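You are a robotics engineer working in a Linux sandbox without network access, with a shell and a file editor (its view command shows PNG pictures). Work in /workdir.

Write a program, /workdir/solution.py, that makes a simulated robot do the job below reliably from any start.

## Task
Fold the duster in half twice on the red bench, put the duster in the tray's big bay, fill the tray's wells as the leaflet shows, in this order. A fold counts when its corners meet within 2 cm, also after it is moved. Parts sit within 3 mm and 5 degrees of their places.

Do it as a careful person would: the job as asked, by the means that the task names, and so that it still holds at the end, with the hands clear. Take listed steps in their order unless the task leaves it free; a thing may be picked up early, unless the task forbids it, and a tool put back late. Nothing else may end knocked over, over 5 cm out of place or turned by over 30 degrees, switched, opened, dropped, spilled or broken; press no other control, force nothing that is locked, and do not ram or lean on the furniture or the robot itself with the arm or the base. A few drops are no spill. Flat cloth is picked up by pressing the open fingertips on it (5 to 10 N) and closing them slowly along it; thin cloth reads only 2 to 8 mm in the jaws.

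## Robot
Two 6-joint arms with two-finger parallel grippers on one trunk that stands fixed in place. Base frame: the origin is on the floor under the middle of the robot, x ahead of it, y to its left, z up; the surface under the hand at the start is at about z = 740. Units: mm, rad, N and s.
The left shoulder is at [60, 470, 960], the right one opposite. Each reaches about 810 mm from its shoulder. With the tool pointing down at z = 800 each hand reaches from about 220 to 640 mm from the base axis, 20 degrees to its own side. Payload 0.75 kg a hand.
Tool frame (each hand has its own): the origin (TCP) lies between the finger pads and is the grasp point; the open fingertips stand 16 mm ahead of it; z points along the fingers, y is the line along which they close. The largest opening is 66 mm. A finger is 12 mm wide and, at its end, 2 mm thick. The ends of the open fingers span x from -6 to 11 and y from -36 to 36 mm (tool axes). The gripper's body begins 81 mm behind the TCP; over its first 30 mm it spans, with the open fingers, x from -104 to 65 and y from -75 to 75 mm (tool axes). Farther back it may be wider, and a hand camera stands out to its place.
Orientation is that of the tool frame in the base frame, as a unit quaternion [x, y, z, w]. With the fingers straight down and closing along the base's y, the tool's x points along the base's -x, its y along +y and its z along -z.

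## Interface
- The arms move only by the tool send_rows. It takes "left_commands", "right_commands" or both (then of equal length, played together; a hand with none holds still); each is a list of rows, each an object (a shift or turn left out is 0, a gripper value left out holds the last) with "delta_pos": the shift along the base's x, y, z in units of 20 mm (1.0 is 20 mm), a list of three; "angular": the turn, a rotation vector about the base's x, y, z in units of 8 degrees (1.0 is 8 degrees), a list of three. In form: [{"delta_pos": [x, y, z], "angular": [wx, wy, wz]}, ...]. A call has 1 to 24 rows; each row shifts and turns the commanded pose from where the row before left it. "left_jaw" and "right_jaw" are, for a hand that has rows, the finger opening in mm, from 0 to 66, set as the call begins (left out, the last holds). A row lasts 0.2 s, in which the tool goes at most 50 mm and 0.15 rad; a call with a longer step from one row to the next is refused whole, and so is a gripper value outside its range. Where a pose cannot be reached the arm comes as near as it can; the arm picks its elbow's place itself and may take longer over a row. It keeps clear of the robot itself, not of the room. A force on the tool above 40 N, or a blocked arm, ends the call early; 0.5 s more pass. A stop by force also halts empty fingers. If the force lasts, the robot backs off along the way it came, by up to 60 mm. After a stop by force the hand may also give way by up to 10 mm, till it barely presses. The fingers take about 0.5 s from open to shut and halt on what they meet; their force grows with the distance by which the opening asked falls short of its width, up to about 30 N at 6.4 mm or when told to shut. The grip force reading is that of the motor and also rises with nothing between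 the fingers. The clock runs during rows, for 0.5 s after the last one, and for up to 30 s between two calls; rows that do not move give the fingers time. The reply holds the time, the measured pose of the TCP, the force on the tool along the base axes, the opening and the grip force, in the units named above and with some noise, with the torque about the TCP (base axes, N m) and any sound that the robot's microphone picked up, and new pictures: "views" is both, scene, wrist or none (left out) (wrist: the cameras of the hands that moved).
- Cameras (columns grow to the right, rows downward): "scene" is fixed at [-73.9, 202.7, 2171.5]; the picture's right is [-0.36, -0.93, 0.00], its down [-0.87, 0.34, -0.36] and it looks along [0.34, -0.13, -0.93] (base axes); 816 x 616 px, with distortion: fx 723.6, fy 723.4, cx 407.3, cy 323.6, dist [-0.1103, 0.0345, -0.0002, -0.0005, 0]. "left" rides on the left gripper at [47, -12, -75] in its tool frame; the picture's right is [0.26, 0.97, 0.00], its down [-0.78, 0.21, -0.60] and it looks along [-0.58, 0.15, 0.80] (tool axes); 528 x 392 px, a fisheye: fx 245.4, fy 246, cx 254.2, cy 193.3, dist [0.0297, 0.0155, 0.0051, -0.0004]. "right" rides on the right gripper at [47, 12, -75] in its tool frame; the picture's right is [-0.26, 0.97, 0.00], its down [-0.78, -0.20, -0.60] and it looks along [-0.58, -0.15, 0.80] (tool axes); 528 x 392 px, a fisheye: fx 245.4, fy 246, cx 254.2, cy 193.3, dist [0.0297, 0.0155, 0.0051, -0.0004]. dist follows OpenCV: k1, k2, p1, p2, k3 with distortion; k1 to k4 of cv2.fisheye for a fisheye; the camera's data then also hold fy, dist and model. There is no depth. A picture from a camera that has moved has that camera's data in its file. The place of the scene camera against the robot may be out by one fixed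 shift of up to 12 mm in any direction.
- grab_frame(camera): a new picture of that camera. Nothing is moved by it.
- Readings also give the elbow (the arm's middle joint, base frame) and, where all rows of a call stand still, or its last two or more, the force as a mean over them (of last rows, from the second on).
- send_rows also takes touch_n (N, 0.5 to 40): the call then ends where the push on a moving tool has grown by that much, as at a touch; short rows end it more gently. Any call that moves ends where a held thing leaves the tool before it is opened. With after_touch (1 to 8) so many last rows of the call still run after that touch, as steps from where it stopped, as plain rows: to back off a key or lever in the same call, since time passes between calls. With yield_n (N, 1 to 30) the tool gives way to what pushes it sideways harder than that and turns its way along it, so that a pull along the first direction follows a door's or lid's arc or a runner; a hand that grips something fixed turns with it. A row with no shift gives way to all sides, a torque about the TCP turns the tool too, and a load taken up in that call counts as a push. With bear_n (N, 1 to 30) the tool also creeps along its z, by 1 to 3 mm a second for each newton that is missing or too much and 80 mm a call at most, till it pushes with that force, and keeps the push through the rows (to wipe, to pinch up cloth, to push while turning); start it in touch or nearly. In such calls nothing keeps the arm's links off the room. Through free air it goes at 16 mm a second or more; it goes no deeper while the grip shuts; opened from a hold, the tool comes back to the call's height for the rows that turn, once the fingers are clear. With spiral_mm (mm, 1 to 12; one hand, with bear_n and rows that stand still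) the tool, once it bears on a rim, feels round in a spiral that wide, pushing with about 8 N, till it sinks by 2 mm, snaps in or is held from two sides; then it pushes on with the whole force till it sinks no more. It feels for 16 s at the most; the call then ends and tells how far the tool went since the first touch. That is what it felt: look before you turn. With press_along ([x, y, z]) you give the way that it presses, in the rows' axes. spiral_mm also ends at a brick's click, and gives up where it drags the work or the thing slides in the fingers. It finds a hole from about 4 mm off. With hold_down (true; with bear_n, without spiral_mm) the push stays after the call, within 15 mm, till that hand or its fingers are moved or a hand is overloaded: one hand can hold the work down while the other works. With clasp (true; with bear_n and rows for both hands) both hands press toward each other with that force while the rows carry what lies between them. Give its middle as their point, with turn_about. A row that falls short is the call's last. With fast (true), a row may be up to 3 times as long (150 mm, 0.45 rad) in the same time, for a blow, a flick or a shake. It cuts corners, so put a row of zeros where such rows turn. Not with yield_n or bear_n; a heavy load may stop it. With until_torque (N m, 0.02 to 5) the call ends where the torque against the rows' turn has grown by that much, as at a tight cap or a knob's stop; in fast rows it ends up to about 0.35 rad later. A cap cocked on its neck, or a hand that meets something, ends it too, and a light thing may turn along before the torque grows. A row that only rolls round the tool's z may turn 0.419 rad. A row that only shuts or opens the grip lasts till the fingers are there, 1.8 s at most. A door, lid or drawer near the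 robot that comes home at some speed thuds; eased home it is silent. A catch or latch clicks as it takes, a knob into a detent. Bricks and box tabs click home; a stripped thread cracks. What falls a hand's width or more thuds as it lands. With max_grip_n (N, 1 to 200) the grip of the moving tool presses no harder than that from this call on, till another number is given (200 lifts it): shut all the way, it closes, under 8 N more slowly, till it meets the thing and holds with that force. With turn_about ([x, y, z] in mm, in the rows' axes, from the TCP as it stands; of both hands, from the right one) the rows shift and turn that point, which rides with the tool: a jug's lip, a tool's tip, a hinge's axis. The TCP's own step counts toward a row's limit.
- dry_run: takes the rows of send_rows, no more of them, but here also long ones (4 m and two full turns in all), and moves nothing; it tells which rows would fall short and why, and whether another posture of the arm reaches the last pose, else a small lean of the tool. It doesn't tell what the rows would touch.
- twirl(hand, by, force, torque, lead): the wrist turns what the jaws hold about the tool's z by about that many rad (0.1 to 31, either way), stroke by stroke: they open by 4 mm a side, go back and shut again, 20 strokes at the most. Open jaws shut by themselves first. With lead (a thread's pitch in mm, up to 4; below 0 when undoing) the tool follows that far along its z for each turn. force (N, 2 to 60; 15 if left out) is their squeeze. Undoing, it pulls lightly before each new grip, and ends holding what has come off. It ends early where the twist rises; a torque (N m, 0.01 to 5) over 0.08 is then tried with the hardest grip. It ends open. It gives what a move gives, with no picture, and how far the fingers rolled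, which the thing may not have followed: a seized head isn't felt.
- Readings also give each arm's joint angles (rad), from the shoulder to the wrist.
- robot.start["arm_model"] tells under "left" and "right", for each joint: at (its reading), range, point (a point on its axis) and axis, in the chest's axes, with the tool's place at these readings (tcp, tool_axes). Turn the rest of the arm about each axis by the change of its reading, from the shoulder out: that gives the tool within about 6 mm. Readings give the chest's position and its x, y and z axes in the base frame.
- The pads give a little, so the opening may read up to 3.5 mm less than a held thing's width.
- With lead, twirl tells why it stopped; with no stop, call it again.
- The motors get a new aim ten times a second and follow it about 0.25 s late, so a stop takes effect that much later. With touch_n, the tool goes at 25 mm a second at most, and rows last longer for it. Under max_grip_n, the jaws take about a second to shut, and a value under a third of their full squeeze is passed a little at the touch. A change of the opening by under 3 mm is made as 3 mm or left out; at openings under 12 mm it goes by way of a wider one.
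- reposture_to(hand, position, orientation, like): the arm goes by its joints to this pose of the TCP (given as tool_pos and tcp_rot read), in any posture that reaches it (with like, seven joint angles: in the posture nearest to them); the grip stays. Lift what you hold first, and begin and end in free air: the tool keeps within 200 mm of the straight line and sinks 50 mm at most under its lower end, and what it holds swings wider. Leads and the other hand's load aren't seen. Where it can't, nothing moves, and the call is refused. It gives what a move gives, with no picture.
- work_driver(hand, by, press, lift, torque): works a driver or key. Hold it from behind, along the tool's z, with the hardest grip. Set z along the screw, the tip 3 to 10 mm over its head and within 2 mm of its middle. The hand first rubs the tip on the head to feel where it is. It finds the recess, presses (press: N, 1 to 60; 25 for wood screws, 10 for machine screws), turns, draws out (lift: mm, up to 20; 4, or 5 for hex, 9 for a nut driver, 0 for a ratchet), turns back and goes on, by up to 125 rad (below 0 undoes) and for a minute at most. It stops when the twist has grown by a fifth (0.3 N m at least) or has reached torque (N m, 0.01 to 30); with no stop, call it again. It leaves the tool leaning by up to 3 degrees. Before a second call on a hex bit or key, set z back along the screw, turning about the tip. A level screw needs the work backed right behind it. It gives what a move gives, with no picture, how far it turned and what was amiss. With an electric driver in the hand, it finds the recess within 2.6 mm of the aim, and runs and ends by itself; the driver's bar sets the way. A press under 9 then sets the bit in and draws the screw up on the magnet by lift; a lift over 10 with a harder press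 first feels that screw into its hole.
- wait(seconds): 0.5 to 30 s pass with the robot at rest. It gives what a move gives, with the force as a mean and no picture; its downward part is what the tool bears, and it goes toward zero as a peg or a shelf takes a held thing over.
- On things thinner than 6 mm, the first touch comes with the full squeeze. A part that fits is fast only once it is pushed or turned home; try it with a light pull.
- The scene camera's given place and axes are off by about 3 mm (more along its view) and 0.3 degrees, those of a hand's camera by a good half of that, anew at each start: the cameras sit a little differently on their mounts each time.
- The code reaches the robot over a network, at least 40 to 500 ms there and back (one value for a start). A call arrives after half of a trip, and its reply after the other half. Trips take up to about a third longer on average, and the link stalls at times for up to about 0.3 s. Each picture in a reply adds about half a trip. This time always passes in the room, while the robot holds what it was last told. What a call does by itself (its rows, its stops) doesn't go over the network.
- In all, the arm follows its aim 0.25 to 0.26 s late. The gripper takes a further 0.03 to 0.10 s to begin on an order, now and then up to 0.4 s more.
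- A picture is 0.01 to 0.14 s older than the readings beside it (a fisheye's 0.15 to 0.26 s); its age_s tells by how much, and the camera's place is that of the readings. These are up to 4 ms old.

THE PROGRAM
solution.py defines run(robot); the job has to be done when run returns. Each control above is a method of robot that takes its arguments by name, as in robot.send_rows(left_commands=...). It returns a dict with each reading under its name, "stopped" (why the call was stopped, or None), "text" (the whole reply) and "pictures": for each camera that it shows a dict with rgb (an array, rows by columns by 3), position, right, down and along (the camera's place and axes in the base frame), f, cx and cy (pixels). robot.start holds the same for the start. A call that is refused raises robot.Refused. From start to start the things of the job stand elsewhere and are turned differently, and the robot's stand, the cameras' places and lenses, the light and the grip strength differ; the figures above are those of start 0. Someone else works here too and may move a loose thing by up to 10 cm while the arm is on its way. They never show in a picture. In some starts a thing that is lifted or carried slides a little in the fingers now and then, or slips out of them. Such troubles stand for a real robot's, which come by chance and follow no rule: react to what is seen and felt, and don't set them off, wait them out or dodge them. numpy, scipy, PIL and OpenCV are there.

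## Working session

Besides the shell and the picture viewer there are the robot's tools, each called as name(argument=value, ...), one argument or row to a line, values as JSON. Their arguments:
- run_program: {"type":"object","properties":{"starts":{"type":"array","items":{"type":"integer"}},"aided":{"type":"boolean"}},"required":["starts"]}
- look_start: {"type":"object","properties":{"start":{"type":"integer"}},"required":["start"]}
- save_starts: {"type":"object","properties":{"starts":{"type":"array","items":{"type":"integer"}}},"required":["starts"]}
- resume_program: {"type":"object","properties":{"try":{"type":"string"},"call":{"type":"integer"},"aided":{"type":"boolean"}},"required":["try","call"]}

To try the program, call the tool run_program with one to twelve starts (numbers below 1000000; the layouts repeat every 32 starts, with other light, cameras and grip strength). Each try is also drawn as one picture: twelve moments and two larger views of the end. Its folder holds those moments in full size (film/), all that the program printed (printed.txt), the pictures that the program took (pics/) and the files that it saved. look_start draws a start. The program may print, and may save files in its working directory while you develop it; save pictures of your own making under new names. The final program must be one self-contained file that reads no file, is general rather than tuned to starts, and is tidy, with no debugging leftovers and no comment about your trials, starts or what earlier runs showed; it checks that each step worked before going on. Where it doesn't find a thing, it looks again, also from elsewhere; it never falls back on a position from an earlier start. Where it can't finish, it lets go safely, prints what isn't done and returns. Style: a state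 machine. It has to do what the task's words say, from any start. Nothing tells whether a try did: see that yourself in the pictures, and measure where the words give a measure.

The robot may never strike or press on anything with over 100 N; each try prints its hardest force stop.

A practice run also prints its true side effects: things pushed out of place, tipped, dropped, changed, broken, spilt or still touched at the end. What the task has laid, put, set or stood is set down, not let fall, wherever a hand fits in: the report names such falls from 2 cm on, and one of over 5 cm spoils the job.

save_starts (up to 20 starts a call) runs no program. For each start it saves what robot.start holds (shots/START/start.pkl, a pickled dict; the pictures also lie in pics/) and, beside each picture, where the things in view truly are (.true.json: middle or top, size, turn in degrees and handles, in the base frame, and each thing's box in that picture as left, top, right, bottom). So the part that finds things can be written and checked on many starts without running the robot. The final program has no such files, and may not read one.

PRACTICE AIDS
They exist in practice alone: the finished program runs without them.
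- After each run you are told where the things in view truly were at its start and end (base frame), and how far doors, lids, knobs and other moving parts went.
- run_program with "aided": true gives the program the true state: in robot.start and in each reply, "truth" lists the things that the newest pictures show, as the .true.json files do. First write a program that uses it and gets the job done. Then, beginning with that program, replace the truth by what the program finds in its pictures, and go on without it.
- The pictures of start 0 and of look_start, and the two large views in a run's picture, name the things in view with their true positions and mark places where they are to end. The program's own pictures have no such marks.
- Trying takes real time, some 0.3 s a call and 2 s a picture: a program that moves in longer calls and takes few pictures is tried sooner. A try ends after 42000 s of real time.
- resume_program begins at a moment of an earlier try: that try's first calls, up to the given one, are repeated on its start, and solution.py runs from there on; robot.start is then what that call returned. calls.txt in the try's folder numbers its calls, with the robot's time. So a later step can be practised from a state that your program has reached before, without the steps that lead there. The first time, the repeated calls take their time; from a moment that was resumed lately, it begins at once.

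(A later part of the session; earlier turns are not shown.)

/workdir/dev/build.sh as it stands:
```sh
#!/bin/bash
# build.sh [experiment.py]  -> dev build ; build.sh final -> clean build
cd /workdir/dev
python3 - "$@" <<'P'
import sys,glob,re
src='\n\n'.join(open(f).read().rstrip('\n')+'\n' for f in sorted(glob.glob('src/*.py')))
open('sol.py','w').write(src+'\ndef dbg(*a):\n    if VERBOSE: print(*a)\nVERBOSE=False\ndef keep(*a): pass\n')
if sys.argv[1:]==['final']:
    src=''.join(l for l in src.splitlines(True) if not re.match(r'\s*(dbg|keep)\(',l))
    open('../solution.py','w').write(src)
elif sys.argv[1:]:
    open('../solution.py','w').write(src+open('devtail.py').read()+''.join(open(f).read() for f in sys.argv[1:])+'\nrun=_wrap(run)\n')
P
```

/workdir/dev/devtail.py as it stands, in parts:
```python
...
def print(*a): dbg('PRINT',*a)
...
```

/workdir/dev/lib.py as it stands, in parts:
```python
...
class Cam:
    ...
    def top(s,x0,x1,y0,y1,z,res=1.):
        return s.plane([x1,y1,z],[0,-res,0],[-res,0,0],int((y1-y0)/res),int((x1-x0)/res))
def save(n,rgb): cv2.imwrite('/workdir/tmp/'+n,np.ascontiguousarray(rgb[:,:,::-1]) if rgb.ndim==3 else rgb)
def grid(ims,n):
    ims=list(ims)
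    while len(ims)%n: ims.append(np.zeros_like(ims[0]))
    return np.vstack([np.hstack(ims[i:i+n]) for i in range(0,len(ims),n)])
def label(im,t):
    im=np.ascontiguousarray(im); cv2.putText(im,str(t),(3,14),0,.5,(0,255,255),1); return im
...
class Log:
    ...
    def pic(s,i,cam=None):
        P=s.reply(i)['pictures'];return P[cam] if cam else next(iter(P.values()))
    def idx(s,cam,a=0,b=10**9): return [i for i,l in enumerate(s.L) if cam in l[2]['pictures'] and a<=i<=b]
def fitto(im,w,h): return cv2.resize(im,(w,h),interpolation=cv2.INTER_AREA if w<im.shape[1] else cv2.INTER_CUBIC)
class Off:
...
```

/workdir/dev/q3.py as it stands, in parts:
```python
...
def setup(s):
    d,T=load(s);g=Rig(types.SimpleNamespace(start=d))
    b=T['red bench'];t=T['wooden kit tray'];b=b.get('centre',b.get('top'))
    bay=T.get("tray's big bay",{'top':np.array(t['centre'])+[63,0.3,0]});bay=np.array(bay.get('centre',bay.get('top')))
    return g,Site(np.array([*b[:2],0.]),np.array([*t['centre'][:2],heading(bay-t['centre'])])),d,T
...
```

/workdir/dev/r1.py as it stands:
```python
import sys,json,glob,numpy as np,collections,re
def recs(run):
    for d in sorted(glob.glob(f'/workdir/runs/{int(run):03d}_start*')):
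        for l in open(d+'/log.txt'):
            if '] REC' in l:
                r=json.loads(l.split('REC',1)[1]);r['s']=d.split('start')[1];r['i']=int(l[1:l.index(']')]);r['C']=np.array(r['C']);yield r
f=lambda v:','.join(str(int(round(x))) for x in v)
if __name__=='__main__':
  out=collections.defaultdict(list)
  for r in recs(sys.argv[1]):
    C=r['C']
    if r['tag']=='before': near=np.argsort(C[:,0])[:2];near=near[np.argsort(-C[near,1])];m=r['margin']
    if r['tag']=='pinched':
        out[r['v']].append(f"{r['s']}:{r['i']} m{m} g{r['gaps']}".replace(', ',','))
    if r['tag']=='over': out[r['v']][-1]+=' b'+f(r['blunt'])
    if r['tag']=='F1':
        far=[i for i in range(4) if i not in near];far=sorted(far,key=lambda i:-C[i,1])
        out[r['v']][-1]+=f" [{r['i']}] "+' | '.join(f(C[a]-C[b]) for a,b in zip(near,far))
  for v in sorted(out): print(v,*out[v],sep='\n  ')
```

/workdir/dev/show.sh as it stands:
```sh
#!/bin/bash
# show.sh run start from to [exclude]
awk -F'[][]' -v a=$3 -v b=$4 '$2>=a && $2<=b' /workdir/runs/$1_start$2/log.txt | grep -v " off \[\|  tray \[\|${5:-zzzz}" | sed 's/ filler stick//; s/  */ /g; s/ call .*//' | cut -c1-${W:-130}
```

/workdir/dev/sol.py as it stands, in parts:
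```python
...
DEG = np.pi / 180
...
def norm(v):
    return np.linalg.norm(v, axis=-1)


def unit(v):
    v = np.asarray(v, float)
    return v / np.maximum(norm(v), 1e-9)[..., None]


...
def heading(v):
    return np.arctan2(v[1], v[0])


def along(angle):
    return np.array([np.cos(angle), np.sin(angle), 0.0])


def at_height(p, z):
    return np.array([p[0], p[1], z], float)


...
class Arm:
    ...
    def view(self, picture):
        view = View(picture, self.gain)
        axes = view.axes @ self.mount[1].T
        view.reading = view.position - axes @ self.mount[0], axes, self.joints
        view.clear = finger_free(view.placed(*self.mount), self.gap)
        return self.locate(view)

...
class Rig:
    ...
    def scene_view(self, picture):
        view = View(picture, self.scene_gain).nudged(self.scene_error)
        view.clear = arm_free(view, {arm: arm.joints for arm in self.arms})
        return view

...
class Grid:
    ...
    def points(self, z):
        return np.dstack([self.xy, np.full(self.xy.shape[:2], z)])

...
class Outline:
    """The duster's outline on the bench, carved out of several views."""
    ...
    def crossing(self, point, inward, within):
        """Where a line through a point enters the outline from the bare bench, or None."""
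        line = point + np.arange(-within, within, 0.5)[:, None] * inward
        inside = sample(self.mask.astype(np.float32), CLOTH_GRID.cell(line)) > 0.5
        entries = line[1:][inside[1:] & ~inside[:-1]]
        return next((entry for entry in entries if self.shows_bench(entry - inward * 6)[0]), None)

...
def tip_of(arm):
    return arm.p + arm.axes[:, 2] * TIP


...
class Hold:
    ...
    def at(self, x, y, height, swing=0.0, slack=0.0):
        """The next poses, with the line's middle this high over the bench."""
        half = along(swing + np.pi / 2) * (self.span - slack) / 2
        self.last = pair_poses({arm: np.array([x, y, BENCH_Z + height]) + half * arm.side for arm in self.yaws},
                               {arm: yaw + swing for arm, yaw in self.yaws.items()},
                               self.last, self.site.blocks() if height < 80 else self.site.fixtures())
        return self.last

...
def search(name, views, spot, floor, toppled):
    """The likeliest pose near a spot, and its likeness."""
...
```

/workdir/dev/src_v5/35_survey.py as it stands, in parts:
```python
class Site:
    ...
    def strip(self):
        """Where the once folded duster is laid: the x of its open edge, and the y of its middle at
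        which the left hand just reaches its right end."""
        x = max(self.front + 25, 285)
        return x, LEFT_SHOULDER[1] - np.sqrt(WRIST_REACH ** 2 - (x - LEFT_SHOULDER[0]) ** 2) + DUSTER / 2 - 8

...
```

```bash
cd /workdir/dev; python3 - <<'E'
import glob,re,numpy as np,json
for run in (40,44,45,46,47,48,49):
  out=[]
  for d in sorted(glob.glob(f'/workdir/runs/0{run}_start*')):
    st=None;last=None
    for l in open(d+'/log.txt'):
        if 'STATE' in l:
            s=l.split()[2]
            if last is not None and s not in('check_packet','read_duster','check_fold'):
                C=last[np.argsort(last[:,2])];out.append(d[-2:]+' '+'|'.join(','.join(map(str,c-C[0])) for c in C[1:])+'=%d'%np.linalg.norm(C[:,None]-C,axis=-1).max());last=None;st=None
            if s=='fold_again': st=1
        m=re.search(r'TRUTH.*(\[\[.*\]\])',l)
        if m and st: last=np.array(json.loads(m.group(1)))
  print(run,*out,sep='\n  ')
E
```

```text
40
  t0 16,-289,4|-26,-38,5|-10,-199,10=289
  22 -5,149,1|-1,-67,4|-6,91,9=216
  22 -139,-41,0|-177,151,7|-176,-82,10=233
  22 19,-4,0|21,-71,5|46,6,11=81
  t4 4,22,0|-27,37,0|-8,46,9=47
  t4 -1,30,0|38,18,3|21,61,16=66
  t6 43,68,0|35,68,0|3,29,1=80
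  t7 -14,-9,0|-42,-38,0|30,-24,5=73
  t7 58,46,0|35,31,3|39,-16,10=74
  t8 19,-7,0|2,-27,1|-30,-31,7=55
  t9 4,-4,0|1,-224,2|17,-230,10=230
44
45
46
47
48
  33 -2,0,2|8,3,10|19,11,12=25
  33 23,-30,3|10,-24,4|-1,-5,18=37
  34 -9,299,2|-12,310,3|3,126,98=310
  34 -2,11,1|0,17,8|3,6,15=18
  34 14,-310,0|1,1,3|21,-181,115=311
  34 0,1,3|2,5,5|-4,-7,12=15
  35 -2,7,3|8,8,9|0,1,15=15
  35 -62,50,7|-56,58,26|-32,53,44=84
  43 -1,-7,3|2,1,6|36,-42,35=65
  46 2,-11,4|8,21,8|12,-11,20=34
  46 -3,0,1|15,-21,3|15,6,20=31
  49 -6,-292,0|-3,-17,7|26,-182,96=292
  49 5,-309,0|-3,-19,6|24,-175,103=309
  49 5,-310,0|-3,-19,6|20,-176,92=310
  49 7,-307,0|-3,-20,6|21,-177,96=307
  49 -6,-26,4|18,13,18|7,20,21=50
  50 2,309,0|-4,-9,2|-6,299,5=318
  50 2,309,0|-4,-9,2|-6,299,5=318
  50 2,309,0|-4,-9,2|-6,299,5=318
  50 2,309,0|-4,-9,2|-6,299,5=318
  50 2,309,0|-4,-9,2|-6,299,5=318
  50 2,309,0|-4,-9,2|-6,299,5=318
  50 2,309,0|-4,-9,2|-6,299,5=318
  50 2,309,0|-4,-9,2|-6,299,5=318
  50 2,309,0|-4,-9,2|-6,299,5=318
  50 2,309,0|-4,-9,2|-6,299,5=318
  50 2,309,0|-4,-9,2|-6,299,5=318
  53 8,9,0|13,-301,5|11,-177,106=310
  53 9,7,0|-2,15,8|4,10,17=20
49
```

```bash
cd /workdir/dev; cat > t13.py <<'E'
import sys
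from lib import *
from r1 import recs,f
import sol
from sol import *
rows=[];ims=[]
for run in sys.argv[1:]:
  offs={}
  for r in recs(run):
    C=r['C'];t=r['tag']
    if t=='before':
        near=np.argsort(C[:,0])[:2];near=near[np.argsort(-C[near,1])];d={}
        far=sorted([i for i in range(4) if i not in near],key=lambda i:-C[i,1]);o=[far[0],near[0],near[1],far[1]]
    r['C']=C=C[o];d[t]=r
    if t=='X' and not d['F2'].get('u') and abs(C[3]-C[0]).max()<60:
        O=offs.get(r['s']) or Off(run,r['s']);offs={r['s']:O};L,R=O.rig.arms
        i=O.l.idx('left',d['strip']['i']+1)[1];O.at(i);pin=tip_of(L)[1]+21;pr=tip_of(R)[1]+21;S=d['strip']['C']
        j=next(k for k in range(i,i+30) if O.l.L[k][1].get('left_jaw')==0)+1;O.at(j);shut=tip_of(L)[1]
        D=d['down2'];tip=np.array(D['tips']);i=O.l.idx('left',0,D['i'])[-1]
        P=Outline([O.view(i)],O.site).points;cr=P[abs(P[:,0]-tip[0,0]-10)<25][:,1].min()
        rows.append([pin-S[3,1],shut-S[3,1],S[2,1]-S[3,1],tip[0,1]-D['C'][0,1],tip[0,2]-740,D['C'][0,1]-cr,C[2,1]-C[0,1],C[3,1]-C[0,1],C[3,2]-C[0,2],norm(np.array(r['F'][0])-r['F'][1]),norm(np.array(r['F'][3])-r['F'][2])]);print(r['s'],r['i'],f(rows[-1]))
print('pin shut C-D tip-A tipz crease | C D Dz near far');print(np.corrcoef(np.array(rows).T)[6:8].round(2))
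E
python3 t13.py 055 056
```

```text
100 400 29,30,13,-32,18,222,0,0,17,158,158
100 674 30,29,18,-34,15,182,16,6,25,162,171
102 466 32,32,8,-13,14,167,20,16,6,155,160
103 280 32,33,8,-30,18,171,6,-5,16,161,153
103 609 35,35,10,-32,11,177,28,8,10,154,142
104 568 33,36,3,-30,17,165,16,21,9,169,155
105 263 34,38,10,-31,19,189,24,18,11,164,157
105 477 32,34,9,-32,18,175,1,-7,12,158,159
106 244 37,39,4,-38,17,98,16,9,15,158,172
106 443 41,42,7,-36,16,167,5,3,11,160,149
106 736 30,33,11,-35,15,178,-6,-4,16,154,158
107 302 35,36,12,-26,16,176,1,4,11,156,158
107 559 30,31,5,-30,11,161,-3,-9,16,159,160
107 725 32,33,11,-30,16,151,4,3,18,157,159
108 390 33,33,13,-33,19,172,23,7,20,164,164
109 330 29,29,4,-36,20,163,23,21,3,170,174
109 515 29,32,11,-35,17,177,3,-1,10,159,159
110 293 37,37,14,-34,17,173,5,0,18,153,161
110 696 37,37,22,-51,18,126,9,-13,19,167,157
111 264 32,33,4,-34,19,166,4,2,8,163,158
111 486 28,31,30,-32,17,166,-11,-6,11,163,159
111 732 30,30,2,-22,19,169,6,0,21,152,157
116 217 36,40,10,-29,15,159,21,18,10,168,167
116 385 29,30,7,-28,17,171,4,-6,2,168,166
116 706 32,33,-5,-36,18,171,-2,-38,-1,173,161
118 176 35,36,3,-29,14,167,20,4,14,166,155
121 255 32,34,6,-34,16,170,8,0,19,159,157
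pin shut C-D tip-A tipz crease | C D Dz near far
[[ 0.34  0.28 -0.19  0.12 -0.06 -0.13  1.    0.69 -0.02  0.19  0.08]
 [ 0.18  0.21  0.04  0.33 -0.03 -0.01  0.69  1.    0.06 -0.09  0.12]]
```

```bash
cd /workdir/dev; cat > t14.py <<'E'
from r1 import *
for run in sys.argv[1:]:
  rows=[]
  for r in recs(run):
    C=r['C'];t=r['tag']
    if t=='before':
        near=np.argsort(C[:,0])[:2];near=near[np.argsort(-C[near,1])];d={}
        far=sorted([i for i in range(4) if i not in near],key=lambda i:-C[i,1]);o=[far[0],near[0],near[1],far[1]]
    r['C']=C=C[o];d[t]=r
    if t=='X' and not d['F2'].get('u') and abs(C[3]-C[0]).max()<60:
        F=[np.array(json.loads(l.split('frame')[1])) for l in open(f"/workdir/runs/{run}_start{r['s']}/log.txt") if 'frame' in l and int(l[1:l.index(']')])>=d['F2']['i']][:2]
        A=d['F2']['C'][0,1]
        rows.append((C[2,1]-C[0,1],f"{r['s']}:{r['i']} drag{A-d['down2']['C'][0,1]:.0f} bottom {f(A-F[0][1:3,1])} F0 {F[0][0,1]-A:.0f} -> {f(C[0,1]-F[1][1:3,1])} Amoved {d['W0']['C'][0,1]-A:.0f},{C[0,1]-A:.0f} C {f([d[k]['C'][2,1]-d[k]['C'][0,1] for k in('F2','W0','W1')])}"))
  for _,l in sorted(rows): print(l)
E
python3 t14.py 055 056
```

```text
111:486 drag40 bottom 156,175 F0 4 -> 156,178 Amoved 0,2 C -23,-20,-11
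106:736 drag34 bottom 150,164 F0 1 -> 151,162 Amoved -1,2 C -8,-5,-6
107:559 drag50 bottom 157,182 F0 -1 -> 158,181 Amoved 1,1 C -17,-12,-3
100:400 drag26 bottom 151,161 F0 -2 -> 156,165 Amoved -1,2 C -4,-3,0
105:477 drag44 bottom 154,159 F0 -4 -> 158,169 Amoved 3,9 C -3,-5,1
107:302 drag36 bottom 144,139 F0 3 -> 152,144 Amoved 1,1 C -1,-1,1
109:515 drag40 bottom 154,163 F0 1 -> 154,161 Amoved 0,-3 C 1,1,3
107:725 drag0 bottom 157,128 F0 2 -> 154,125 Amoved 0,0 C 4,4,4
111:264 drag1 bottom 149,142 F0 5 -> 156,153 Amoved 1,4 C -1,-1,4
106:443 drag16 bottom 151,139 F0 7 -> 152,143 Amoved 1,2 C -7,-7,5
110:293 drag49 bottom 143,142 F0 9 -> 146,146 Amoved 1,0 C -46,1,5
103:280 drag44 bottom 146,167 F0 6 -> 150,173 Amoved 2,5 C -2,-1,6
111:732 drag37 bottom 143,135 F0 5 -> 149,149 Amoved 0,1 C 7,5,6
110:696 drag41 bottom 151,162 F0 4 -> 156,168 Amoved 0,0 C 2,5,9
100:674 drag46 bottom 145,160 F0 3 -> 144,154 Amoved 3,5 C 1,9,16
104:568 drag26 bottom 144,145 F0 14 -> 142,150 Amoved 2,4 C 6,12,16
106:244 drag43 bottom 144,175 F0 0 -> 115,203 Amoved 2,74 C 0,14,16
102:466 drag50 bottom 135,137 F0 17 -> 136,149 Amoved -1,1 C 19,19,20
108:390 drag40 bottom 145,162 F0 16 -> 142,164 Amoved 0,-1 C 17,18,23
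109:330 drag49 bottom 147,156 F0 14 -> 148,153 Amoved 1,0 C 20,21,23
105:263 drag38 bottom 148,153 F0 3 -> 141,154 Amoved -5,2 C -28,18,24
103:609 drag49 bottom 145,157 F0 1 -> 109,161 Amoved 1,39 C 5,5,24
116:706 drag4 bottom 163,145 F0 -2 -> 173,153 Amoved 3,11 C -12,-6,-2
116:385 drag1 bottom 150,121 F0 4 -> 144,119 Amoved -1,-1 C -26,-2,4
121:255 drag0 bottom 151,138 F0 1 -> 152,149 Amoved 0,0 C -4,9,8
118:176 drag1 bottom 148,126 F0 2 -> 146,133 Amoved -3,-3 C 1,7,20
116:217 drag0 bottom 141,106 F0 -1 -> 142,105 Amoved 3,6 C -43,16,21
```

```bash
cd /workdir/dev; cat > v13.py <<'E'
import sys
from lib import *
from r1 import recs
R=list(recs(sys.argv[1]));cols=[]
for a in sys.argv[2:]:
    st,i=a.split(':');l=Log(sys.argv[1],st);d={r['tag']:r for r in R if r['s']==st and r['i']<=int(i)};col=[]
    for t in ('strip','F2'):
        k=l.idx('scene',0,d[t]['i'])[-1] if t=='strip' else l.idx('scene',d[t]['i'])[0]
        col.append(label(fitto(Cam(l.pic(k,'scene')).top(290,510,-100,260,745,1.),310,190),f'{a} {t}'))
    for t in ('over','again'):
        k=l.idx('left',0,d[t]['i'])[-1];col.append(fitto(l.pic(k,'left')['rgb'][0:260,30:450][::-1,::-1],310,190))
    cols.append(col)
save('a.png',np.uint8(np.clip(grid([c[k] for k in range(4) for c in cols],len(cols))*1.25,0,255)))
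E
python3 v13.py 056 116:217 116:385 118:176 121:255 114:478
```

```text
(no output)
```

View /workdir/tmp/a.png

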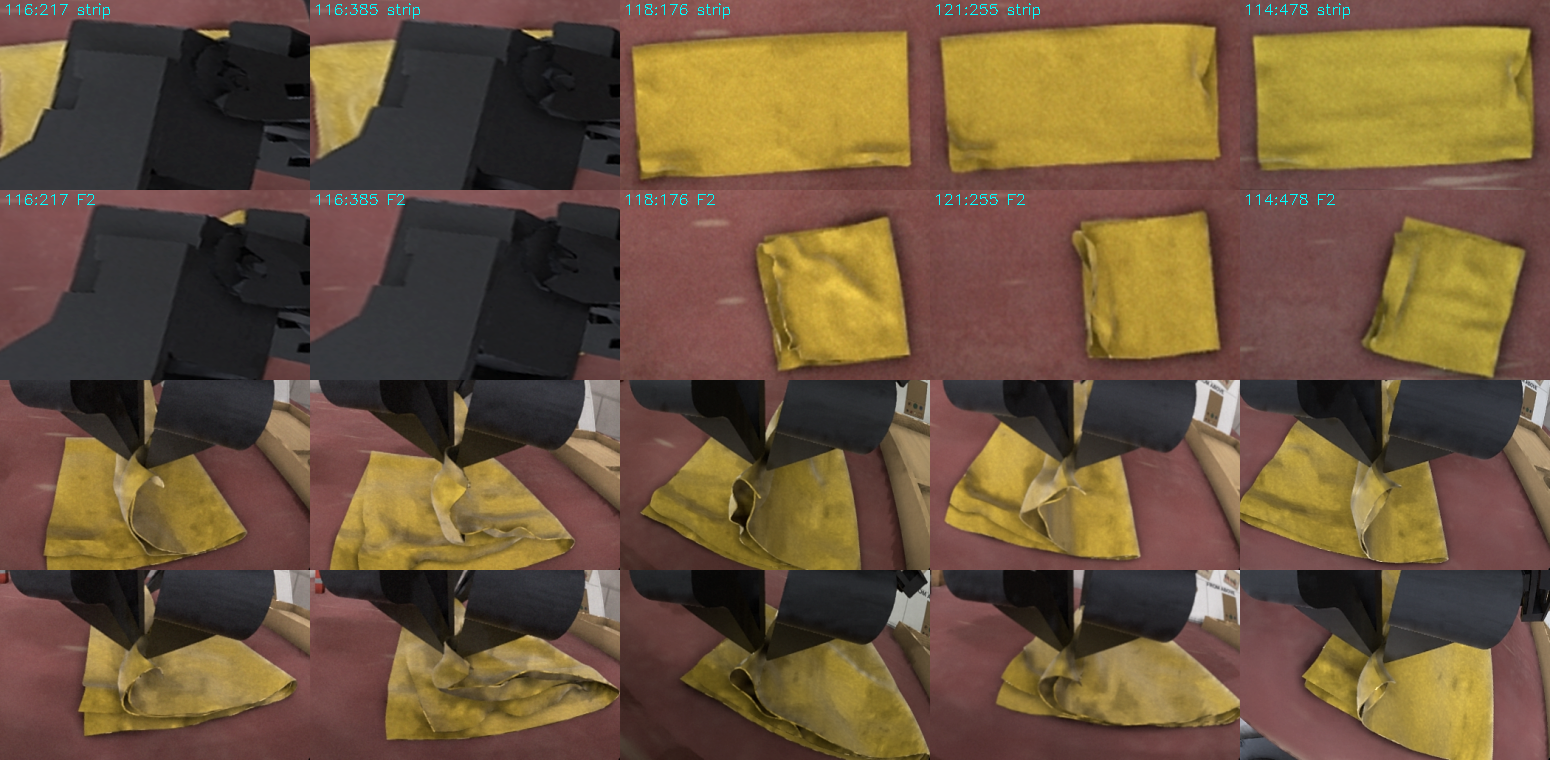

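```bash
cd /workdir/dev; python3 - <<'E'
import glob,re
for d in sorted(glob.glob('/workdir/runs/05[56]_start*')):
    q=[];out=[]
    for l in open(d+'/log.txt'):
        if ' scoop [' in l: q=[];i=l[1:l.index(']')]
        if 'squeeze' in l or 'scooped' in l: q.append(re.search(r'\[([\d., ]+)\]',l[6:]).group(1).replace(', ','/'))
        if '"gaps"' in l and (len(q)>2 or max(eval(l.split('"gaps":')[1][:-2]))>4): out.append(i+': '+' '.join(q)+' >'+l.split('"gaps":')[1][:-2])
    if out: print(d[-3:],' ; '.join(out))
E
cat > v14.py <<'E'
import sys
from lib import *
from r1 import recs
R=list(recs(sys.argv[1]));cols=[]
for a in sys.argv[2:]:
    st,i=a.split(':');l=Log(sys.argv[1],st);d={r['tag']:r for r in R if r['s']==st and r['i']<=int(i)}
    cols.append([label(fitto(l.pic(k,'left')['rgb'][20:300,70:430][::-1,::-1],260,200),f'{a} {k}') for k in l.idx('left',d['strip']['i']+1)[1:3]])
save('a.png',np.uint8(np.clip(grid([c[k] for k in range(2) for c in cols],len(cols))*1.25,0,255)))
E
python3 v14.py 056 112:381 119:580 120:565 123:333 121:230 118:151
```

```text
100 628: 5.6/1.5 4.5/1.5 3.1/1.5 > [3.1, 1.5]
102 248: 6.2/1.9 6.2/1.9 5.3/1.9 4.7/1.9 > [4.3, 1.9]
103 229: 4.3/8.5 4.3/7.0 4.3/9.0 2.4/8.3 > [2.2, 8.3]
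104 521: 4.8/8.3 4.8/5.9 4.8/2.0 2.0/2.0 > [2.0, 1.8]
105 217: 8.2/2.2 2.4/2.2 2.4/2.2 > [2.4, 1.9]
106 394: 2.1/8.1 2.1/7.9 2.1/7.5 2.1/8.8 > [2.1, 2.3]
107 509: 4.8/8.6 4.8/9.0 4.8/9.0 4.8/8.6 > [4.5, 8.6] ; 680: 5.4/7.0 2.6/1.9 2.6/1.9 > [2.2, 1.9]
108 345: 6.3/2.1 2.1/2.1 2.1/2.1 > [2.1, 2.1]
109 464: 2.5/7.4 2.5/8.0 2.5/7.8 2.3/2.1 > [2.3, 2.1]
110 648: 7.8/4.2 7.4/4.2 1.9/4.2 1.9/3.4 > [1.7, 3.4]
111 216: 2.6/6.9 2.6/7.3 2.6/3.6 2.6/3.3 > [2.3, 3.3] ; 443: 2.3/5.0 2.0/4.3 > [2.0, 4.3]
112 193: 6.0/7.8 6.2/7.5 2.3/7.3 2.3/3.4 > [2.3, 3.4] ; 352: 9.6/3.1 9.1/3.1 9.1/3.1 8.8/3.1 > [8.8, 3.1] ; 520: 5.2/8.8 5.2/8.8 5.2/8.8 4.7/8.6 > [4.7, 8.1]
114 424: 7.5/2.0 7.5/2.0 2.7/2.0 2.4/2.0 > [2.4, 2.0]
115 559: 8.2/7.6 7.3/8.2 6.9/6.3 6.3/8.9 > [5.9, 8.9]
116 340: 4.3/8.6 4.3/6.0 4.3/2.4 2.6/2.4 > [2.6, 2.4] ; 661: 1.9/7.4 1.9/6.7 1.9/6.7 1.9/2.4 > [1.9, 2.4]
117 412: 8.2/8.7 7.5/8.8 5.8/8.8 1.9/8.8 > [1.9, 8.7] ; 611: 6.1/7.8 2.6/7.3 2.6/2.4 2.6/2.4 > [2.6, 2.2]
118 134: 5.2/9.0 5.2/2.1 2.5/2.1 > [2.5, 2.1] ; 395: 5.9/3.4 4.2/3.4 3.8/2.7 > [3.8, 2.7]
119 550: 7.6/8.5 8.4/7.0 6.5/6.9 7.6/6.8 > [7.5, 6.6]
120 394: 8.0/2.1 8.0/2.1 8.0/2.1 8.4/2.1 > [8.4, 2.1] ; 544: 8.0/5.6 8.0/3.8 8.4/3.8 8.0/3.1 > [8.0, 3.1]
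121 525: 9.1/2.0 7.6/2.0 4.9/2.0 2.1/2.0 > [2.1, 2.0]
122 191: 8.4/2.2 8.1/2.2 5.1/2.2 2.2/2.2 > [2.2, 1.9]
123 311: 9.8/5.8 9.4/7.2 9.4/7.4 7.9/3.6 > [7.9, 3.1] ; 490: 4.3/6.2 4.3/6.7 4.3/6.2 2.2/5.5 > [2.2, 2.4]
```

View /workdir/tmp/a.png

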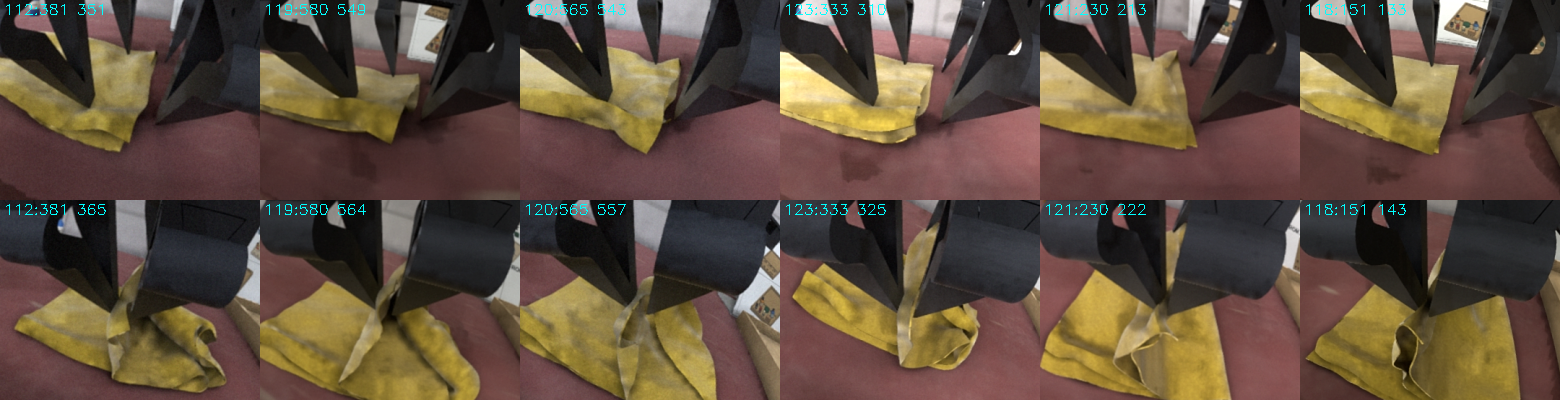

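```bash
cd /workdir/dev; cat > r16.py <<'E'
import glob,re,sys
for d in sorted(glob.glob(f'/workdir/runs/{sys.argv[1]}_start*')):
    on=0;see='';out=[]
    for l in open(d+'/log.txt'):
        t=re.sub(r'\s+',' ',l[l.index(']')+1:]).strip() if l[0]=='[' else ''
        n=lambda s:','.join(str(round(float(x))) for x in re.findall(r'-?\d+\.?\d*',s)[:2])
        if t.startswith('see'):
            see=t.split()[1][1:]+' '+n(t[t.index('['):])
            if on: out[-1]+=' >'+see.split()[0];on=0
        if t.startswith('STATE shake'): on=1;out.append(l[1:l.index(']')]+' '+see)
        if not on: continue
        if t.startswith('first'): out[-1]+=' '+t.split()[2][0]+t.split()[-1]
        if t.startswith('pinched'): out[-1]+=' g'+t.split()[1][1:-1]
        if t.startswith('nearest'): out[-1]+=' c'+n(t)
        if t.startswith('PRINT shake'): out[-1]+=' !'+('get' if 'get at' in t else 'hold' if 'hold' in t else t[-20:])
    print(d[-3:],' | '.join(out[1:]))
E
python3 r16.py 056
```

```text
112 98 .32 154,305 r40 g2.6 c313,40 g1.8 c327,51 g2.1 >.95 | 259 .26 165,179 r30 g2.1 c348,-18 g2.1 c322,43 g2.1 >.88 | 405 .31 162,250 r30 g1.8 c336,-1 g1.6 c323,49 g1.8 >.81
113 284 .22 159,166 r30 g2.2 c347,-36 g1.6 c318,48 g1.6 >.82 | 511 .51 248,304 r40 g2.5 ! could not be lifted >.52 | 525 .52 250,312 r40 g2.5 c319,-12 g1.9 c490,208 !get >.39 | 568 .39 162,357 l40 g1.6 c327,114 g0.0 !hold >.20 | 600 .20 146,219 r40 g3.1 c444,26 g9.0 c380,12 g1.9 >.35 | 656 .35 236,273 l40 g2.2 c439,49 g3.4 c438,186 g2.5
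114 269 .44 242,338 r40 g2.0 c334,5 g2.0 c378,92 g2.0 >.59 | 490 .27 168,170 r30 g2.7 c423,-38 g2.0 c434,193 !get >.36 | 530 .36 157,265 r40 g3.1 c429,-22 g1.7 c419,151 !get >.30 | 570 .30 148,286 r40 g3.1 c471,-34 !get >.18 | 595 .18 109,226 r40 g3.1 c488,-90 !get >.21 | 620 .21 111,268 r40 g1.7 c447,-97 !get >.26 | 645 .26 132,258 r40 g1.7 c336,-44 g1.7 c413,-23 g1.7
115 214 .49 212,425 r40 g2.3 c321,22 g1.7 c348,22 g1.7 >.43 | 265 .43 190,432 r40 g1.7 c325,19 g2.0 c312,82 g1.3 >.94 | 414 .27 166,182 r30 g2.6 c389,-84 !get >.23 | 440 .23 119,268 r40 g2.6 c591,-16 !get >.22 | 466 .22 160,165 r42 g2.0 c351,11 g1.7 c374,-19 g2.3 >.86 | 610 .25 149,224 r30 g2.0 c348,-43 g2.0 c451,-30 g2.3 >.37 | 660 .37 140,302 r40 g2.0 c313,82 g2.0 c344,68 g1.7
116 227 .28 168,175 r30 g1.4 c360,-11 g2.4 c432,125 g1.7 >.74 | 395 .27 161,173 r30 g2.4 c401,-77 g2.2 c332,-60 g2.2 >.50 | 569 .24 160,163 r30 g1.9 c375,-56 g1.9 c328,78 g1.4 >.86
117 302 .27 164,177 r30 g0.0 !hold >.26 | 319 .26 159,175 r36 g2.4 c426,-27 g1.5 c336,53 g1.5 >.85 | 506 .16 112,214 r30 g0.0 !hold >.24 | 521 .24 116,249 r36 g2.9 c435,0 g1.5 c366,21 g1.5 >.82
118 211 .26 168,170 r30 g0.8 c594,-386 !get >.32 | 236 .32 172,210 r36 g1.9 c315,-49 g1.5 c329,34 g1.9 >.94 | 481 .27 169,172 r30 g0.8 !ter trails no corner >.31 | 506 .31 174,198 r36 g1.7 c310,0 g1.1 c350,57 g1.7 >.66 | 653 .88 280,318 r40 g2.1 c313,52 g1.9 c306,68 g1.9
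119 171 .47 240,355 l40 g2.2 c378,31 g1.6 c342,-79 g2.2 >.83 | 298 .17 137,166 r30 g1.9 c354,5 g1.6 c357,33 g1.5 >.83 | 421 .21 152,157 r30 g0.0 !hold >.21 | 436 .21 152,156 r36 g1.6 c390,35 g1.6 c340,42 g1.8 >.82 | 616 .25 157,176 r30 g1.9 c445,-48 g2.5 c351,-38 g1.5 >.55 | 720 .55 276,294 r40 g2.4 c356,-62 g1.9 c559,-73 g2.4
120 299 .27 170,182 r30 g1.8 c323,17 g1.8 c350,22 g1.8 >.94 | 452 .27 167,170 r30 g1.8 c300,-17 g2.1 c368,8 g1.8 >.95
121 291 .27 168,174 r30 g2.2 c357,-74 g2.5 c468,172 !get >.34 | 331 .34 156,305 r40 g2.8 c445,46 g30.9 c306,-22 g2.7 >.29 | 379 .29 147,306 r40 g2.8 c418,-53 g1.7 !now the measured one >.33 | 413 .33 220,230 r40 g2.2 c315,-15 g1.4 c356,46 g2.1 >.69
122 224 .21 132,164 r30 g1.9 c407,13 g1.6 c366,36 g2.2 >.68 | 443 .28 164,189 r30 g2.2 c387,3 g2.4 c465,-28 g1.6 >.25 | 491 .25 113,304 l40 g2.7 c472,108 !get >.22 | 517 .22 112,284 r40 g2.2 c303,-63 g1.4 c372,53 g1.9 >.82
123 168 .41 185,372 r40 g1.9 c347,-50 g3.1 c429,-71 g4.3 >.29 | 216 .29 127,298 l40 g1.7 c332,108 g1.7 c409,25 g2.4 >.73 | 396 .27 172,177 r30 g2.2 c300,-75 g2.2 c352,35 g3.4 >.82 | 524 .22 153,159 r30 g0.0 !hold >.22 | 540 .22 154,159 r36 g2.4 c431,-118 !get >.20 | 565 .20 118,269 r40 g2.4 c330,-18 g1.9 c321,47 g2.4
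```

```bash
cd /workdir/dev; W=170 ./show.sh 056 121 346 362 "TRUTH\|frame"; W=200 ./show.sh 056 121 400 408 "TRUTH\|frame"; grep -n "tin\|>>" /workdir/runs/056_start123/log.txt | sed 's/  */ /g' | cut -c1-170 | head -20
```

```text
[346] close look left [-1.2 0.1 0. ] 90
[348] press [('l', 19, np.float64(-0.1), np.float64(745.2))]
[349] pressed [('l', -29, 35, array([-0.1, 0.6, 4.2]), array([-16., 15., 19.]), '')]
[350] >> stopped in row 1 (left hand): the force on the tool passed its limit at 49 N (the readings are from after the stop); the commanded pose is now the measured one
[351] pinched [30.9] [array([456.3, 38.6, 757.8])]
[353] go [(30.9, array([ 362., 175., 1021.]), -90, 1), (2.7, array([ 359., -56., 1011.]), 3, 1)]
[354] go [(30.9, array([ 216., 175., 1013.]), -90, 1), (2.7, array([ 217., -57., 1017.]), 3, 1)]
[356] go [(30.9, array([534., 176., 795.]), -90, 0), (2.7, array([533., -54., 800.]), 3, 12)]
[361] nearest corner [305.5 -21.7 742. ] 140.02
[400] pinched [1.7] [array([448.2, -73.2, 749. ])]
[402] go [(1.7, array([ 349., 156., 1023.]), -90, 18), (1.8, array([ 349., -40., 1008.]), 73, 21)]
[403] go [(1.8, array([ 216., 165., 1017.]), -90, 18), (2.0, array([ 217., -48., 1018.]), 72, 21)]
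[404] >> stopped in row 2 (right hand): the force on the tool passed its limit at 40 N (the readings are from after the stop); the commanded pose is now the measured one
[404] go [(1.7, array([ 213., 161., 1013.]), -90, 18), (2.0, array([ 214., -44., 1016.]), 72, 22)]
[404] PRINT shake_out: the duster could not be moved: stopped in row 2 (right hand): the force on the tool passed its limit at 40 N (the readings are from after the stop); the commanded pose is now th
[408] STATE read_duster None
5:[35] >> right hand out of reach, approached as far as the arm can: row 3 (row 3: joint 6 at its end (1 is at the shoulder); short by 11.0 mm and 0.122 rad)
6:[38] >> right hand out of reach, approached as far as the arm can: row 7 (row 7: joint 6 at its end (1 is at the shoulder); short by 7.0 mm and 0.052 rad)
76:[154] >> stopped in row 6 (right hand): the force on the tool passed its limit at 40 N (the readings are from after the stop); the commanded pose is now the measured o
303:[512] >> right hand out of reach, approached as far as the arm can: row 4 (row 4: joint 2 at its end (1 is at the shoulder); short by 7.0 mm and 0.0 rad)
305:[514] >> stopped in row 4 (right hand): the held thing left the tool; the commanded pose is now the measured one
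365:[615] PRINT Not done: the duster is not folded and in the big bay; the beeswax tin is not in its well; the soap bottle is not in its well; the oil bottle is not in it
```

```bash
cd /workdir/dev; W=170 ./show.sh 056 123 0 60 "frame" | head -24; W=150 ./show.sh 056 123 146 156 "frame\|TRUTH"; python3 - <<'E'
from lib import *
l=Log('056','123');last=None
for i,x in enumerate(l.L):
    for t in x[2].get('truth') or []:
        if t['name']=='beeswax tin' and (last is None or np.linalg.norm(np.array(t['centre'])-last)>3): last=np.array(t['centre']);print(i,last,t.get('tilt'))
k=l.idx('scene')
save('a.png',grid([label(fitto(l.pic(i,'scene')['rgb'][150:500,200:650],450,350),str(i)) for i in (k[0],k[2],k[-1])],3))
E
sed -n 60,104p src/35_survey.py
```

```text
[0] STATE survey None
[10] tray score 0.72
[10] coarse [ 580. -110. 0.] [ 466. -412. -0.]
[30] by joints right [ 444.6 -158.9 902. ] [ 488.1 -352.7 870. ]
[35] >> right hand out of reach, approached as far as the arm can: row 3 (row 3: joint 6 at its end (1 is at the shoulder); short by 11.0 mm and 0.122 rad)
[38] >> right hand out of reach, approached as far as the arm can: row 7 (row 7: joint 6 at its end (1 is at the shoulder); short by 7.0 mm and 0.052 rad)
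[40] fine [596.1 -99.3 -0. ] [ 473.7 -404.9 -0. ] [1.1 3.5 1.8 1.4 1.9 2.1 1.4 1.9 1.4 1.9 1.6 1.9 2. 1.8 1.6 2.9 1.7 3.6 2. 2.3 1.4 2.2 1.8 3.6 1.1] [ 9.2 -2.8 -9.3 0. 0
[40] STATE find_parts None
[40] find soap bottle 0.75 0.75 [544.1 154. 740. ] 0 87
[40] find oil bottle 0.69 0.60 [371.1 323.6 740. ] 0 102
[40] find cork rubber 0.72 0.72 [572.5 341.5 740. ] 0 115
[40] find cream 0.71 0.69 [593. 160.8 740. ] 0 -161
[40] find red 0.78 0.74 [534.7 253.9 740. ] 0 115
[40] find black 0.58 0.68 [468.7 371.1 740. ] 0 143
[40] by joints right [ 382.7 -280.2 900. ] [ 400. -200. 940.]
[52] STATE read_duster None
[57] see 0.23 [126. 289.5] [(528, -152, 113), (608, -107, 62), (398, 82, 96), (373, 66, 91)]
[57] TRUTH [[356, 73, 775], [451, -32, 740], [603, -102, 741], [399, -21, 756]] 0.25 [56.] 
[57] STATE clear_lane red
[60] find red 0.71 0.88 [532.7 254.3 740. ] 0 117
[150] nearest corner [380.8 -7. 742. ] 111.64
[152] close look right [0.4 0.1 0. ] 98
[154] >> stopped in row 6 (right hand): the force on the tool passed its limit at 40 N (the readings are from after the stop); the commanded pose is n
[154] press [('r', 5, np.float64(2.1), np.float64(777.2))]
[155] press [('r', 24, np.float64(0.2), np.float64(776.9))]
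[156] pressed [('r', 13, 9, array([ 8.2, 6.9, 35.8]), array([ -6., -11., 24.]), '')]
0 [374.  41. 758.] 0
153 [382.  48. 758.] 0
154 [387.  54. 758.] 0
155 [388.  52. 761.] 10
157 [388.  32. 768.] 70
158 [388.  26. 765.] 86
159 [386.  34. 764.] 88
178 [465.  49. 765.] 88
179 [482.  53. 765.] 88
193 [573.  84. 765.] 88
194 [610. 101. 765.] 88
222 [618. 104. 765.] 88
607 [633. 112. 765.] 88
608 [641. 117. 765.] 88
def take_views(rig, poses):
    poses = {arm: [pose] for arm, pose in poses.items() if pose is not None}
    if poses:
        rig.move(poses, speed=220, rest=2)
    return [(arm, rig.look(arm)) for arm in poses]


def calibration_tour(rig, site):
    """Pairs of poses, spread over where the hands will work, that face the landmarks."""
    wells, bay = site.on_tray(-110, 0), site.on_tray(30, 0)
    near_left, far_left = site.on_bench(-300, 600), site.on_bench(300, 600)
    middle = site.on_bench(-330, 0)
    left = [((-250, 130, 930), wells), ((-120, 200, 1010), wells), ((-240, 420, 920), near_left),
            ((-80, 480, 920), near_left), ((60, 440, 930), far_left), ((-40, 260, 900), middle),
            ((-290, 300, 900), middle), ((-300, 560, 900), far_left), ((0, 300, 900), far_left)]
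    right = [((-150, -110, 880), wells), ((-40, -100, 880), wells), ((-170, 0, 840), wells),
             ((-130, 90, 850), wells), ((-160, 230, 890), wells), ((-30, 250, 900), wells),
             ((20, 60, 870), wells), ((-190, 60, 960), bay), ((-140, 340, 920), bay)]
    for (a, a_target), (b, b_target) in zip(left, right):
        yield {rig.left: rig.left.gazing(site.on_bench(*a), a_target),
               rig.right: rig.right.gazing(site.on_tray(*b), b_target)}


def survey(rig):
    """Find the bench and the tray and calibrate the arms against them."""
    views = []
    for rounds in ([(370, 270, -45), (340, 440, 20)], [(440, 230, 0), (300, 350, -80)]):
        for x, y, yaw in rounds:
            views += take_views(rig, {arm: arm.eased(np.array([x, arm.side * y, 1040.0]),
                                                     arm.side * yaw * DEG) for arm in rig.arms})
        views += take_views(rig, {arm: arm.rest for arm in rig.arms})
        scene = rig.overview()
        seen = [scene, scene] + [view for _, view in views]
        site = Site(find_bench(seen), find_tray(seen))
        dbg("coarse", site.bench, site.tray)
        if site.bench is None or site.tray is None:
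            continue
        for poses in calibration_tour(rig, site):
            views += take_views(rig, poses)
        site.bench, site.tray, misses = calibrate(rig, scene, views, site.bench, site.tray)
        dbg("fine", site.bench, site.tray, misses * 10, rig.scene_error, rig.left.error, rig.right.error)
        keep("calib", site.bench, site.tray, rig.scene_error, rig.left.error, rig.right.error)
        if np.percentile(misses, 75) < 0.6:
            return site, [arm.locate(view) for arm, view in views]
    raise Trouble("the bench and the tray were not found")
```

View /workdir/tmp/a.png

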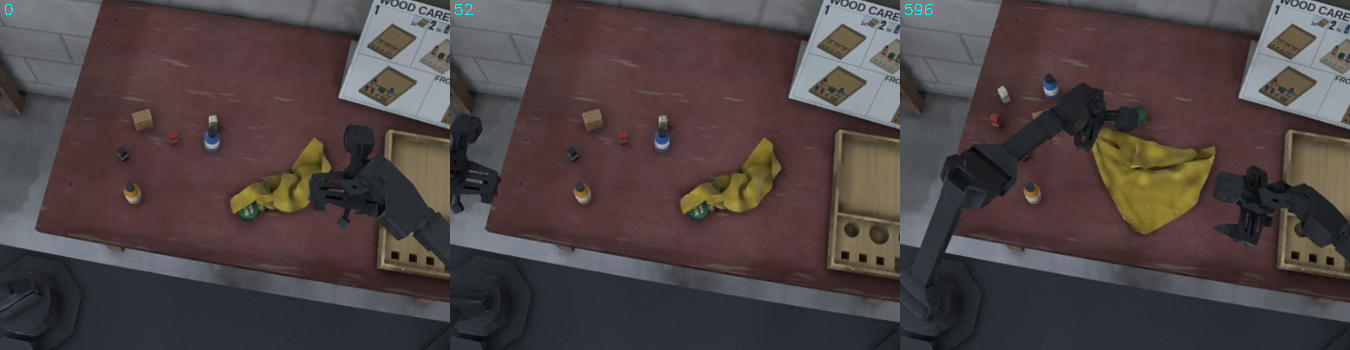

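```bash
cd /workdir/dev; cat q3.py | head -20; ls /workdir/shots | wc -l; cat > q8.py <<'E'
from q3 import *
import sol
for st in range(32):
    try: g,site,d,T=setup(st)
    except Exception as e: print(st,e);continue
    o=sol.Outline([g.scene_view(d['pictures']['scene'])],site,752)
    D=sorted((round(np.linalg.norm(o.points[:,:2]-T[n]['centre'][:2],axis=1).min()),n.split()[0]) for n in sol.WELLS if n in T)
    if D[0][0]<85: print(st,D[0],end='; ')
E
./build.sh; python3 q8.py
```

```text
import sol,types,sys
from sol import *
from lib import load
def setup(s):
    d,T=load(s);g=Rig(types.SimpleNamespace(start=d))
    b=T['red bench'];t=T['wooden kit tray'];b=b.get('centre',b.get('top'))
    bay=T.get("tray's big bay",{'top':np.array(t['centre'])+[63,0.3,0]});bay=np.array(bay.get('centre',bay.get('top')))
    return g,Site(np.array([*b[:2],0.]),np.array([*t['centre'][:2],heading(bay-t['centre'])])),d,T
if __name__=='__main__':
  for s in range(32):
    g,site,d,T=setup(s);v=View(d['pictures']['scene']);x,y=site.strip
    ys=np.arange(0,500,5);p=v.project(np.c_[np.full(100,x),ys,np.full(100,742)]);ok=(p[:,0]>2)&(p[:,1]<613)
    print(s,int(site.front),site.tray[:2].astype(int),round(site.tray[2]/DEG,1),int(site.lane),int(y),'vis',ys[ok].max(),end=' | ')
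32
0 (50, 'beeswax'); 2 (63, 'soap'); 13 (48, 'soap'); 15 (80, 'cork'); 17 (50, 'beeswax'); 18 (48, 'red'); 20 (69, 'soap'); 23 (45, 'beeswax'); 27 (15, 'beeswax'); 
```

```bash
cd /workdir/dev; cat > t15.py <<'E'
import sys
from lib import *
from r1 import recs,f
from sol import *
R1=[];R2=[]
for run in sys.argv[1:]:
  offs={}
  for r in recs(run):
    C=r['C'];t=r['tag']
    if t=='before':
        near=np.argsort(C[:,0])[:2];near=near[np.argsort(-C[near,1])];d={}
        far=sorted([i for i in range(4) if i not in near],key=lambda i:-C[i,1]);o=[far[0],near[0],near[1],far[1]]
    r['C']=C=C[o]
    if t=='over':
        O=offs.get(r['s']) or Off(run,r['s']);offs={r['s']:O};O.at(r['i']);r['tips']=np.array([tip_of(a) for a in O.rig.arms])
    if t=='strip':
        v=d['over'];T=v['tips'];E=np.array(v['ends'])
        R1.append([T[0,0]-v['C'][0,0],T[1,0]-v['C'][3,0],T[0,0]-E[0,0],T[1,0]-E[1,0],C[0,0]-v['C'][0,0],C[3,0]-v['C'][3,0],T[:,1].mean()-E[:,1].mean(),C[1,0]-C[0,0],C[2,0]-C[3,0],(C[1,1]+C[2,1]-C[0,1]-C[3,1])/2])
    if t=='X' and not d['F2'].get('u') and abs(C[3]-C[0]).max()<36:
        v=d['over'];T=v['tips'][0];E=np.array(v['ends']);S=d['strip']['C']
        R2.append([v['C'][0,1]-T[1],E[1]-T[1],T[0]-v['C'][0,0],T[2]-740,C[2,1]-C[0,1],C[3,1]-C[0,1],C[3,0]-C[0,0],S[2,0]-S[3,0],C[2,0]-C[3,0]])
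    d[t]=r
np.set_printoptions(precision=2,suppress=True,linewidth=160)
R1=np.array(R1);R2=np.array(R2);print('F1 sL sR seenL seenR mvA mvD lat | B C lat');print(np.median(R1,0).round(),R1.std(0).round());print(np.corrcoef(R1.T)[-3:])
print('F2 s seen lat h | Cy Dy Dx CDx0 CDx1');print(np.median(R2,0).round(),R2.std(0).round());print(np.corrcoef(R2.T)[4:8]);print(' '.join(f(r[[0,4,5]]) for r in R2[np.argsort(R2[:,0])]))
E
python3 t15.py 055 056
```

```text
F1 sL sR seenL seenR mvA mvD lat | B C lat
[61. 51. 60. 51. -5.  0.  4.  8. -3.  3.] [ 8. 11.  6. 10.  4.  3.  9.  7. 10.  7.]
[[ 0.03 -0.16  0.03 -0.16 -0.47  0.28 -0.39  1.   -0.22  0.04]
 [ 0.32  0.5   0.26  0.47  0.2  -0.49  0.2  -0.22  1.   -0.09]
 [ 0.13 -0.41  0.21 -0.37  0.32 -0.2   0.43  0.04 -0.09  1.  ]]
F2 s seen lat h | Cy Dy Dx CDx0 CDx1
[74. 76. 46. 62.  6.  2.  5. -4. -4.] [ 8.  8.  8.  3. 10.  9.  7. 10. 10.]
[[-0.39 -0.4   0.04 -0.03  1.    0.75  0.09 -0.58 -0.03]
 [-0.41 -0.37  0.06  0.09  0.75  1.    0.19 -0.45 -0.17]
 [ 0.02  0.34 -0.07  0.04  0.09  0.19  1.   -0.38 -0.45]
 [-0.05 -0.16  0.3  -0.22 -0.58 -0.45 -0.38  1.    0.43]]
57,21,18 58,23,21 61,5,3 62,-6,-4 63,4,-6 63,20,16 66,9,-13 66,16,21 67,28,8 67,16,9 71,6,0 73,23,7 74,20,4 74,-11,-6 75,-3,-9 75,1,4 76,24,18 76,6,-5 76,16,6 76,8,0 77,4,3 78,5,0 82,4,2 84,3,-1 87,0,0 87,1,-7
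```

```bash
cd /workdir/dev; cat > t12.py <<'E'
import sys
from lib import *
from r1 import recs,f
from sol import *
def ang(O,i,e):
    o=Outline([O.view(O.l.idx('left',0,i)[-1])],O.site);e=np.array(e)
    P=[o.crossing(e+along(0)*k,along(-np.pi/2),25) for k in range(15,140,10)];P=np.array([p for p in P if p is not None])
    if len(P)<3: return '-'
    dx,dy=cv2.fitLine(np.float32(P[:,:2]),cv2.DIST_HUBER,0,.01,.01)[:2,0];return f'{np.arctan(dy/dx)/DEG:.0f}({len(P)})'
offs={};d={}
for r in recs(sys.argv[1]):
    d[r['tag']]=r
    if r['tag']=='again':
        O=offs.get(r['s']) or Off(sys.argv[1],r['s']);offs={r['s']:O};v=d['over'];O.at(v['i']);L,R=(tip_of(a) for a in O.rig.arms);w=unit(R-L)
        print(f"{r['s']} h{heading(w)/DEG:.0f} lat{(L-v['ends'])@at_height(w,0)-34:.0f}",ang(O,v['i'],v['ends']),ang(O,r['i'],r['ends']),end=' | ')
E
python3 t12.py 056
```

```text
112 h1 lat-20 7(12) 8(9) | 112 h3 lat-30 5(8) 6(8) | 112 h1 lat-11 -4(6) -3(6) | 113 h3 lat6 1(9) 4(5) | 114 h6 lat-8 2(11) - | 115 h11 lat0 8(7) 14(7) | 115 h8 lat11 12(11) 10(7) | 116 h5 lat7 9(11) 9(8) | 116 h4 lat5 9(13) 9(11) | 116 h4 lat6 11(11) 12(7) | 116 h-2 lat25 7(13) 0(3) | 117 h8 lat10 11(9) 11(6) | 117 h5 lat-1 3(11) 3(6) | 117 h6 lat20 9(13) 10(5) | 118 h3 lat9 3(10) 8(4) | 118 h5 lat-4 4(11) 5(7) | 119 h3 lat10 13(9) 15(8) | 119 h4 lat-13 6(12) 8(7) | 119 h5 lat-5 6(12) 6(5) | 120 h-2 lat5 7(13) 9(7) | 120 h2 lat-6 1(10) 16(4) | 120 h3 lat-7 4(9) 5(5) | 121 h4 lat2 1(10) -0(7) | 121 h1 lat-1 -0(8) 12(6) | 122 h6 lat24 8(12) 10(5) | 122 h8 lat13 6(12) 5(5) | 123 h0 lat-41 17(3) 5(6) | 123 h8 lat-22 9(13) 4(11) | 
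```

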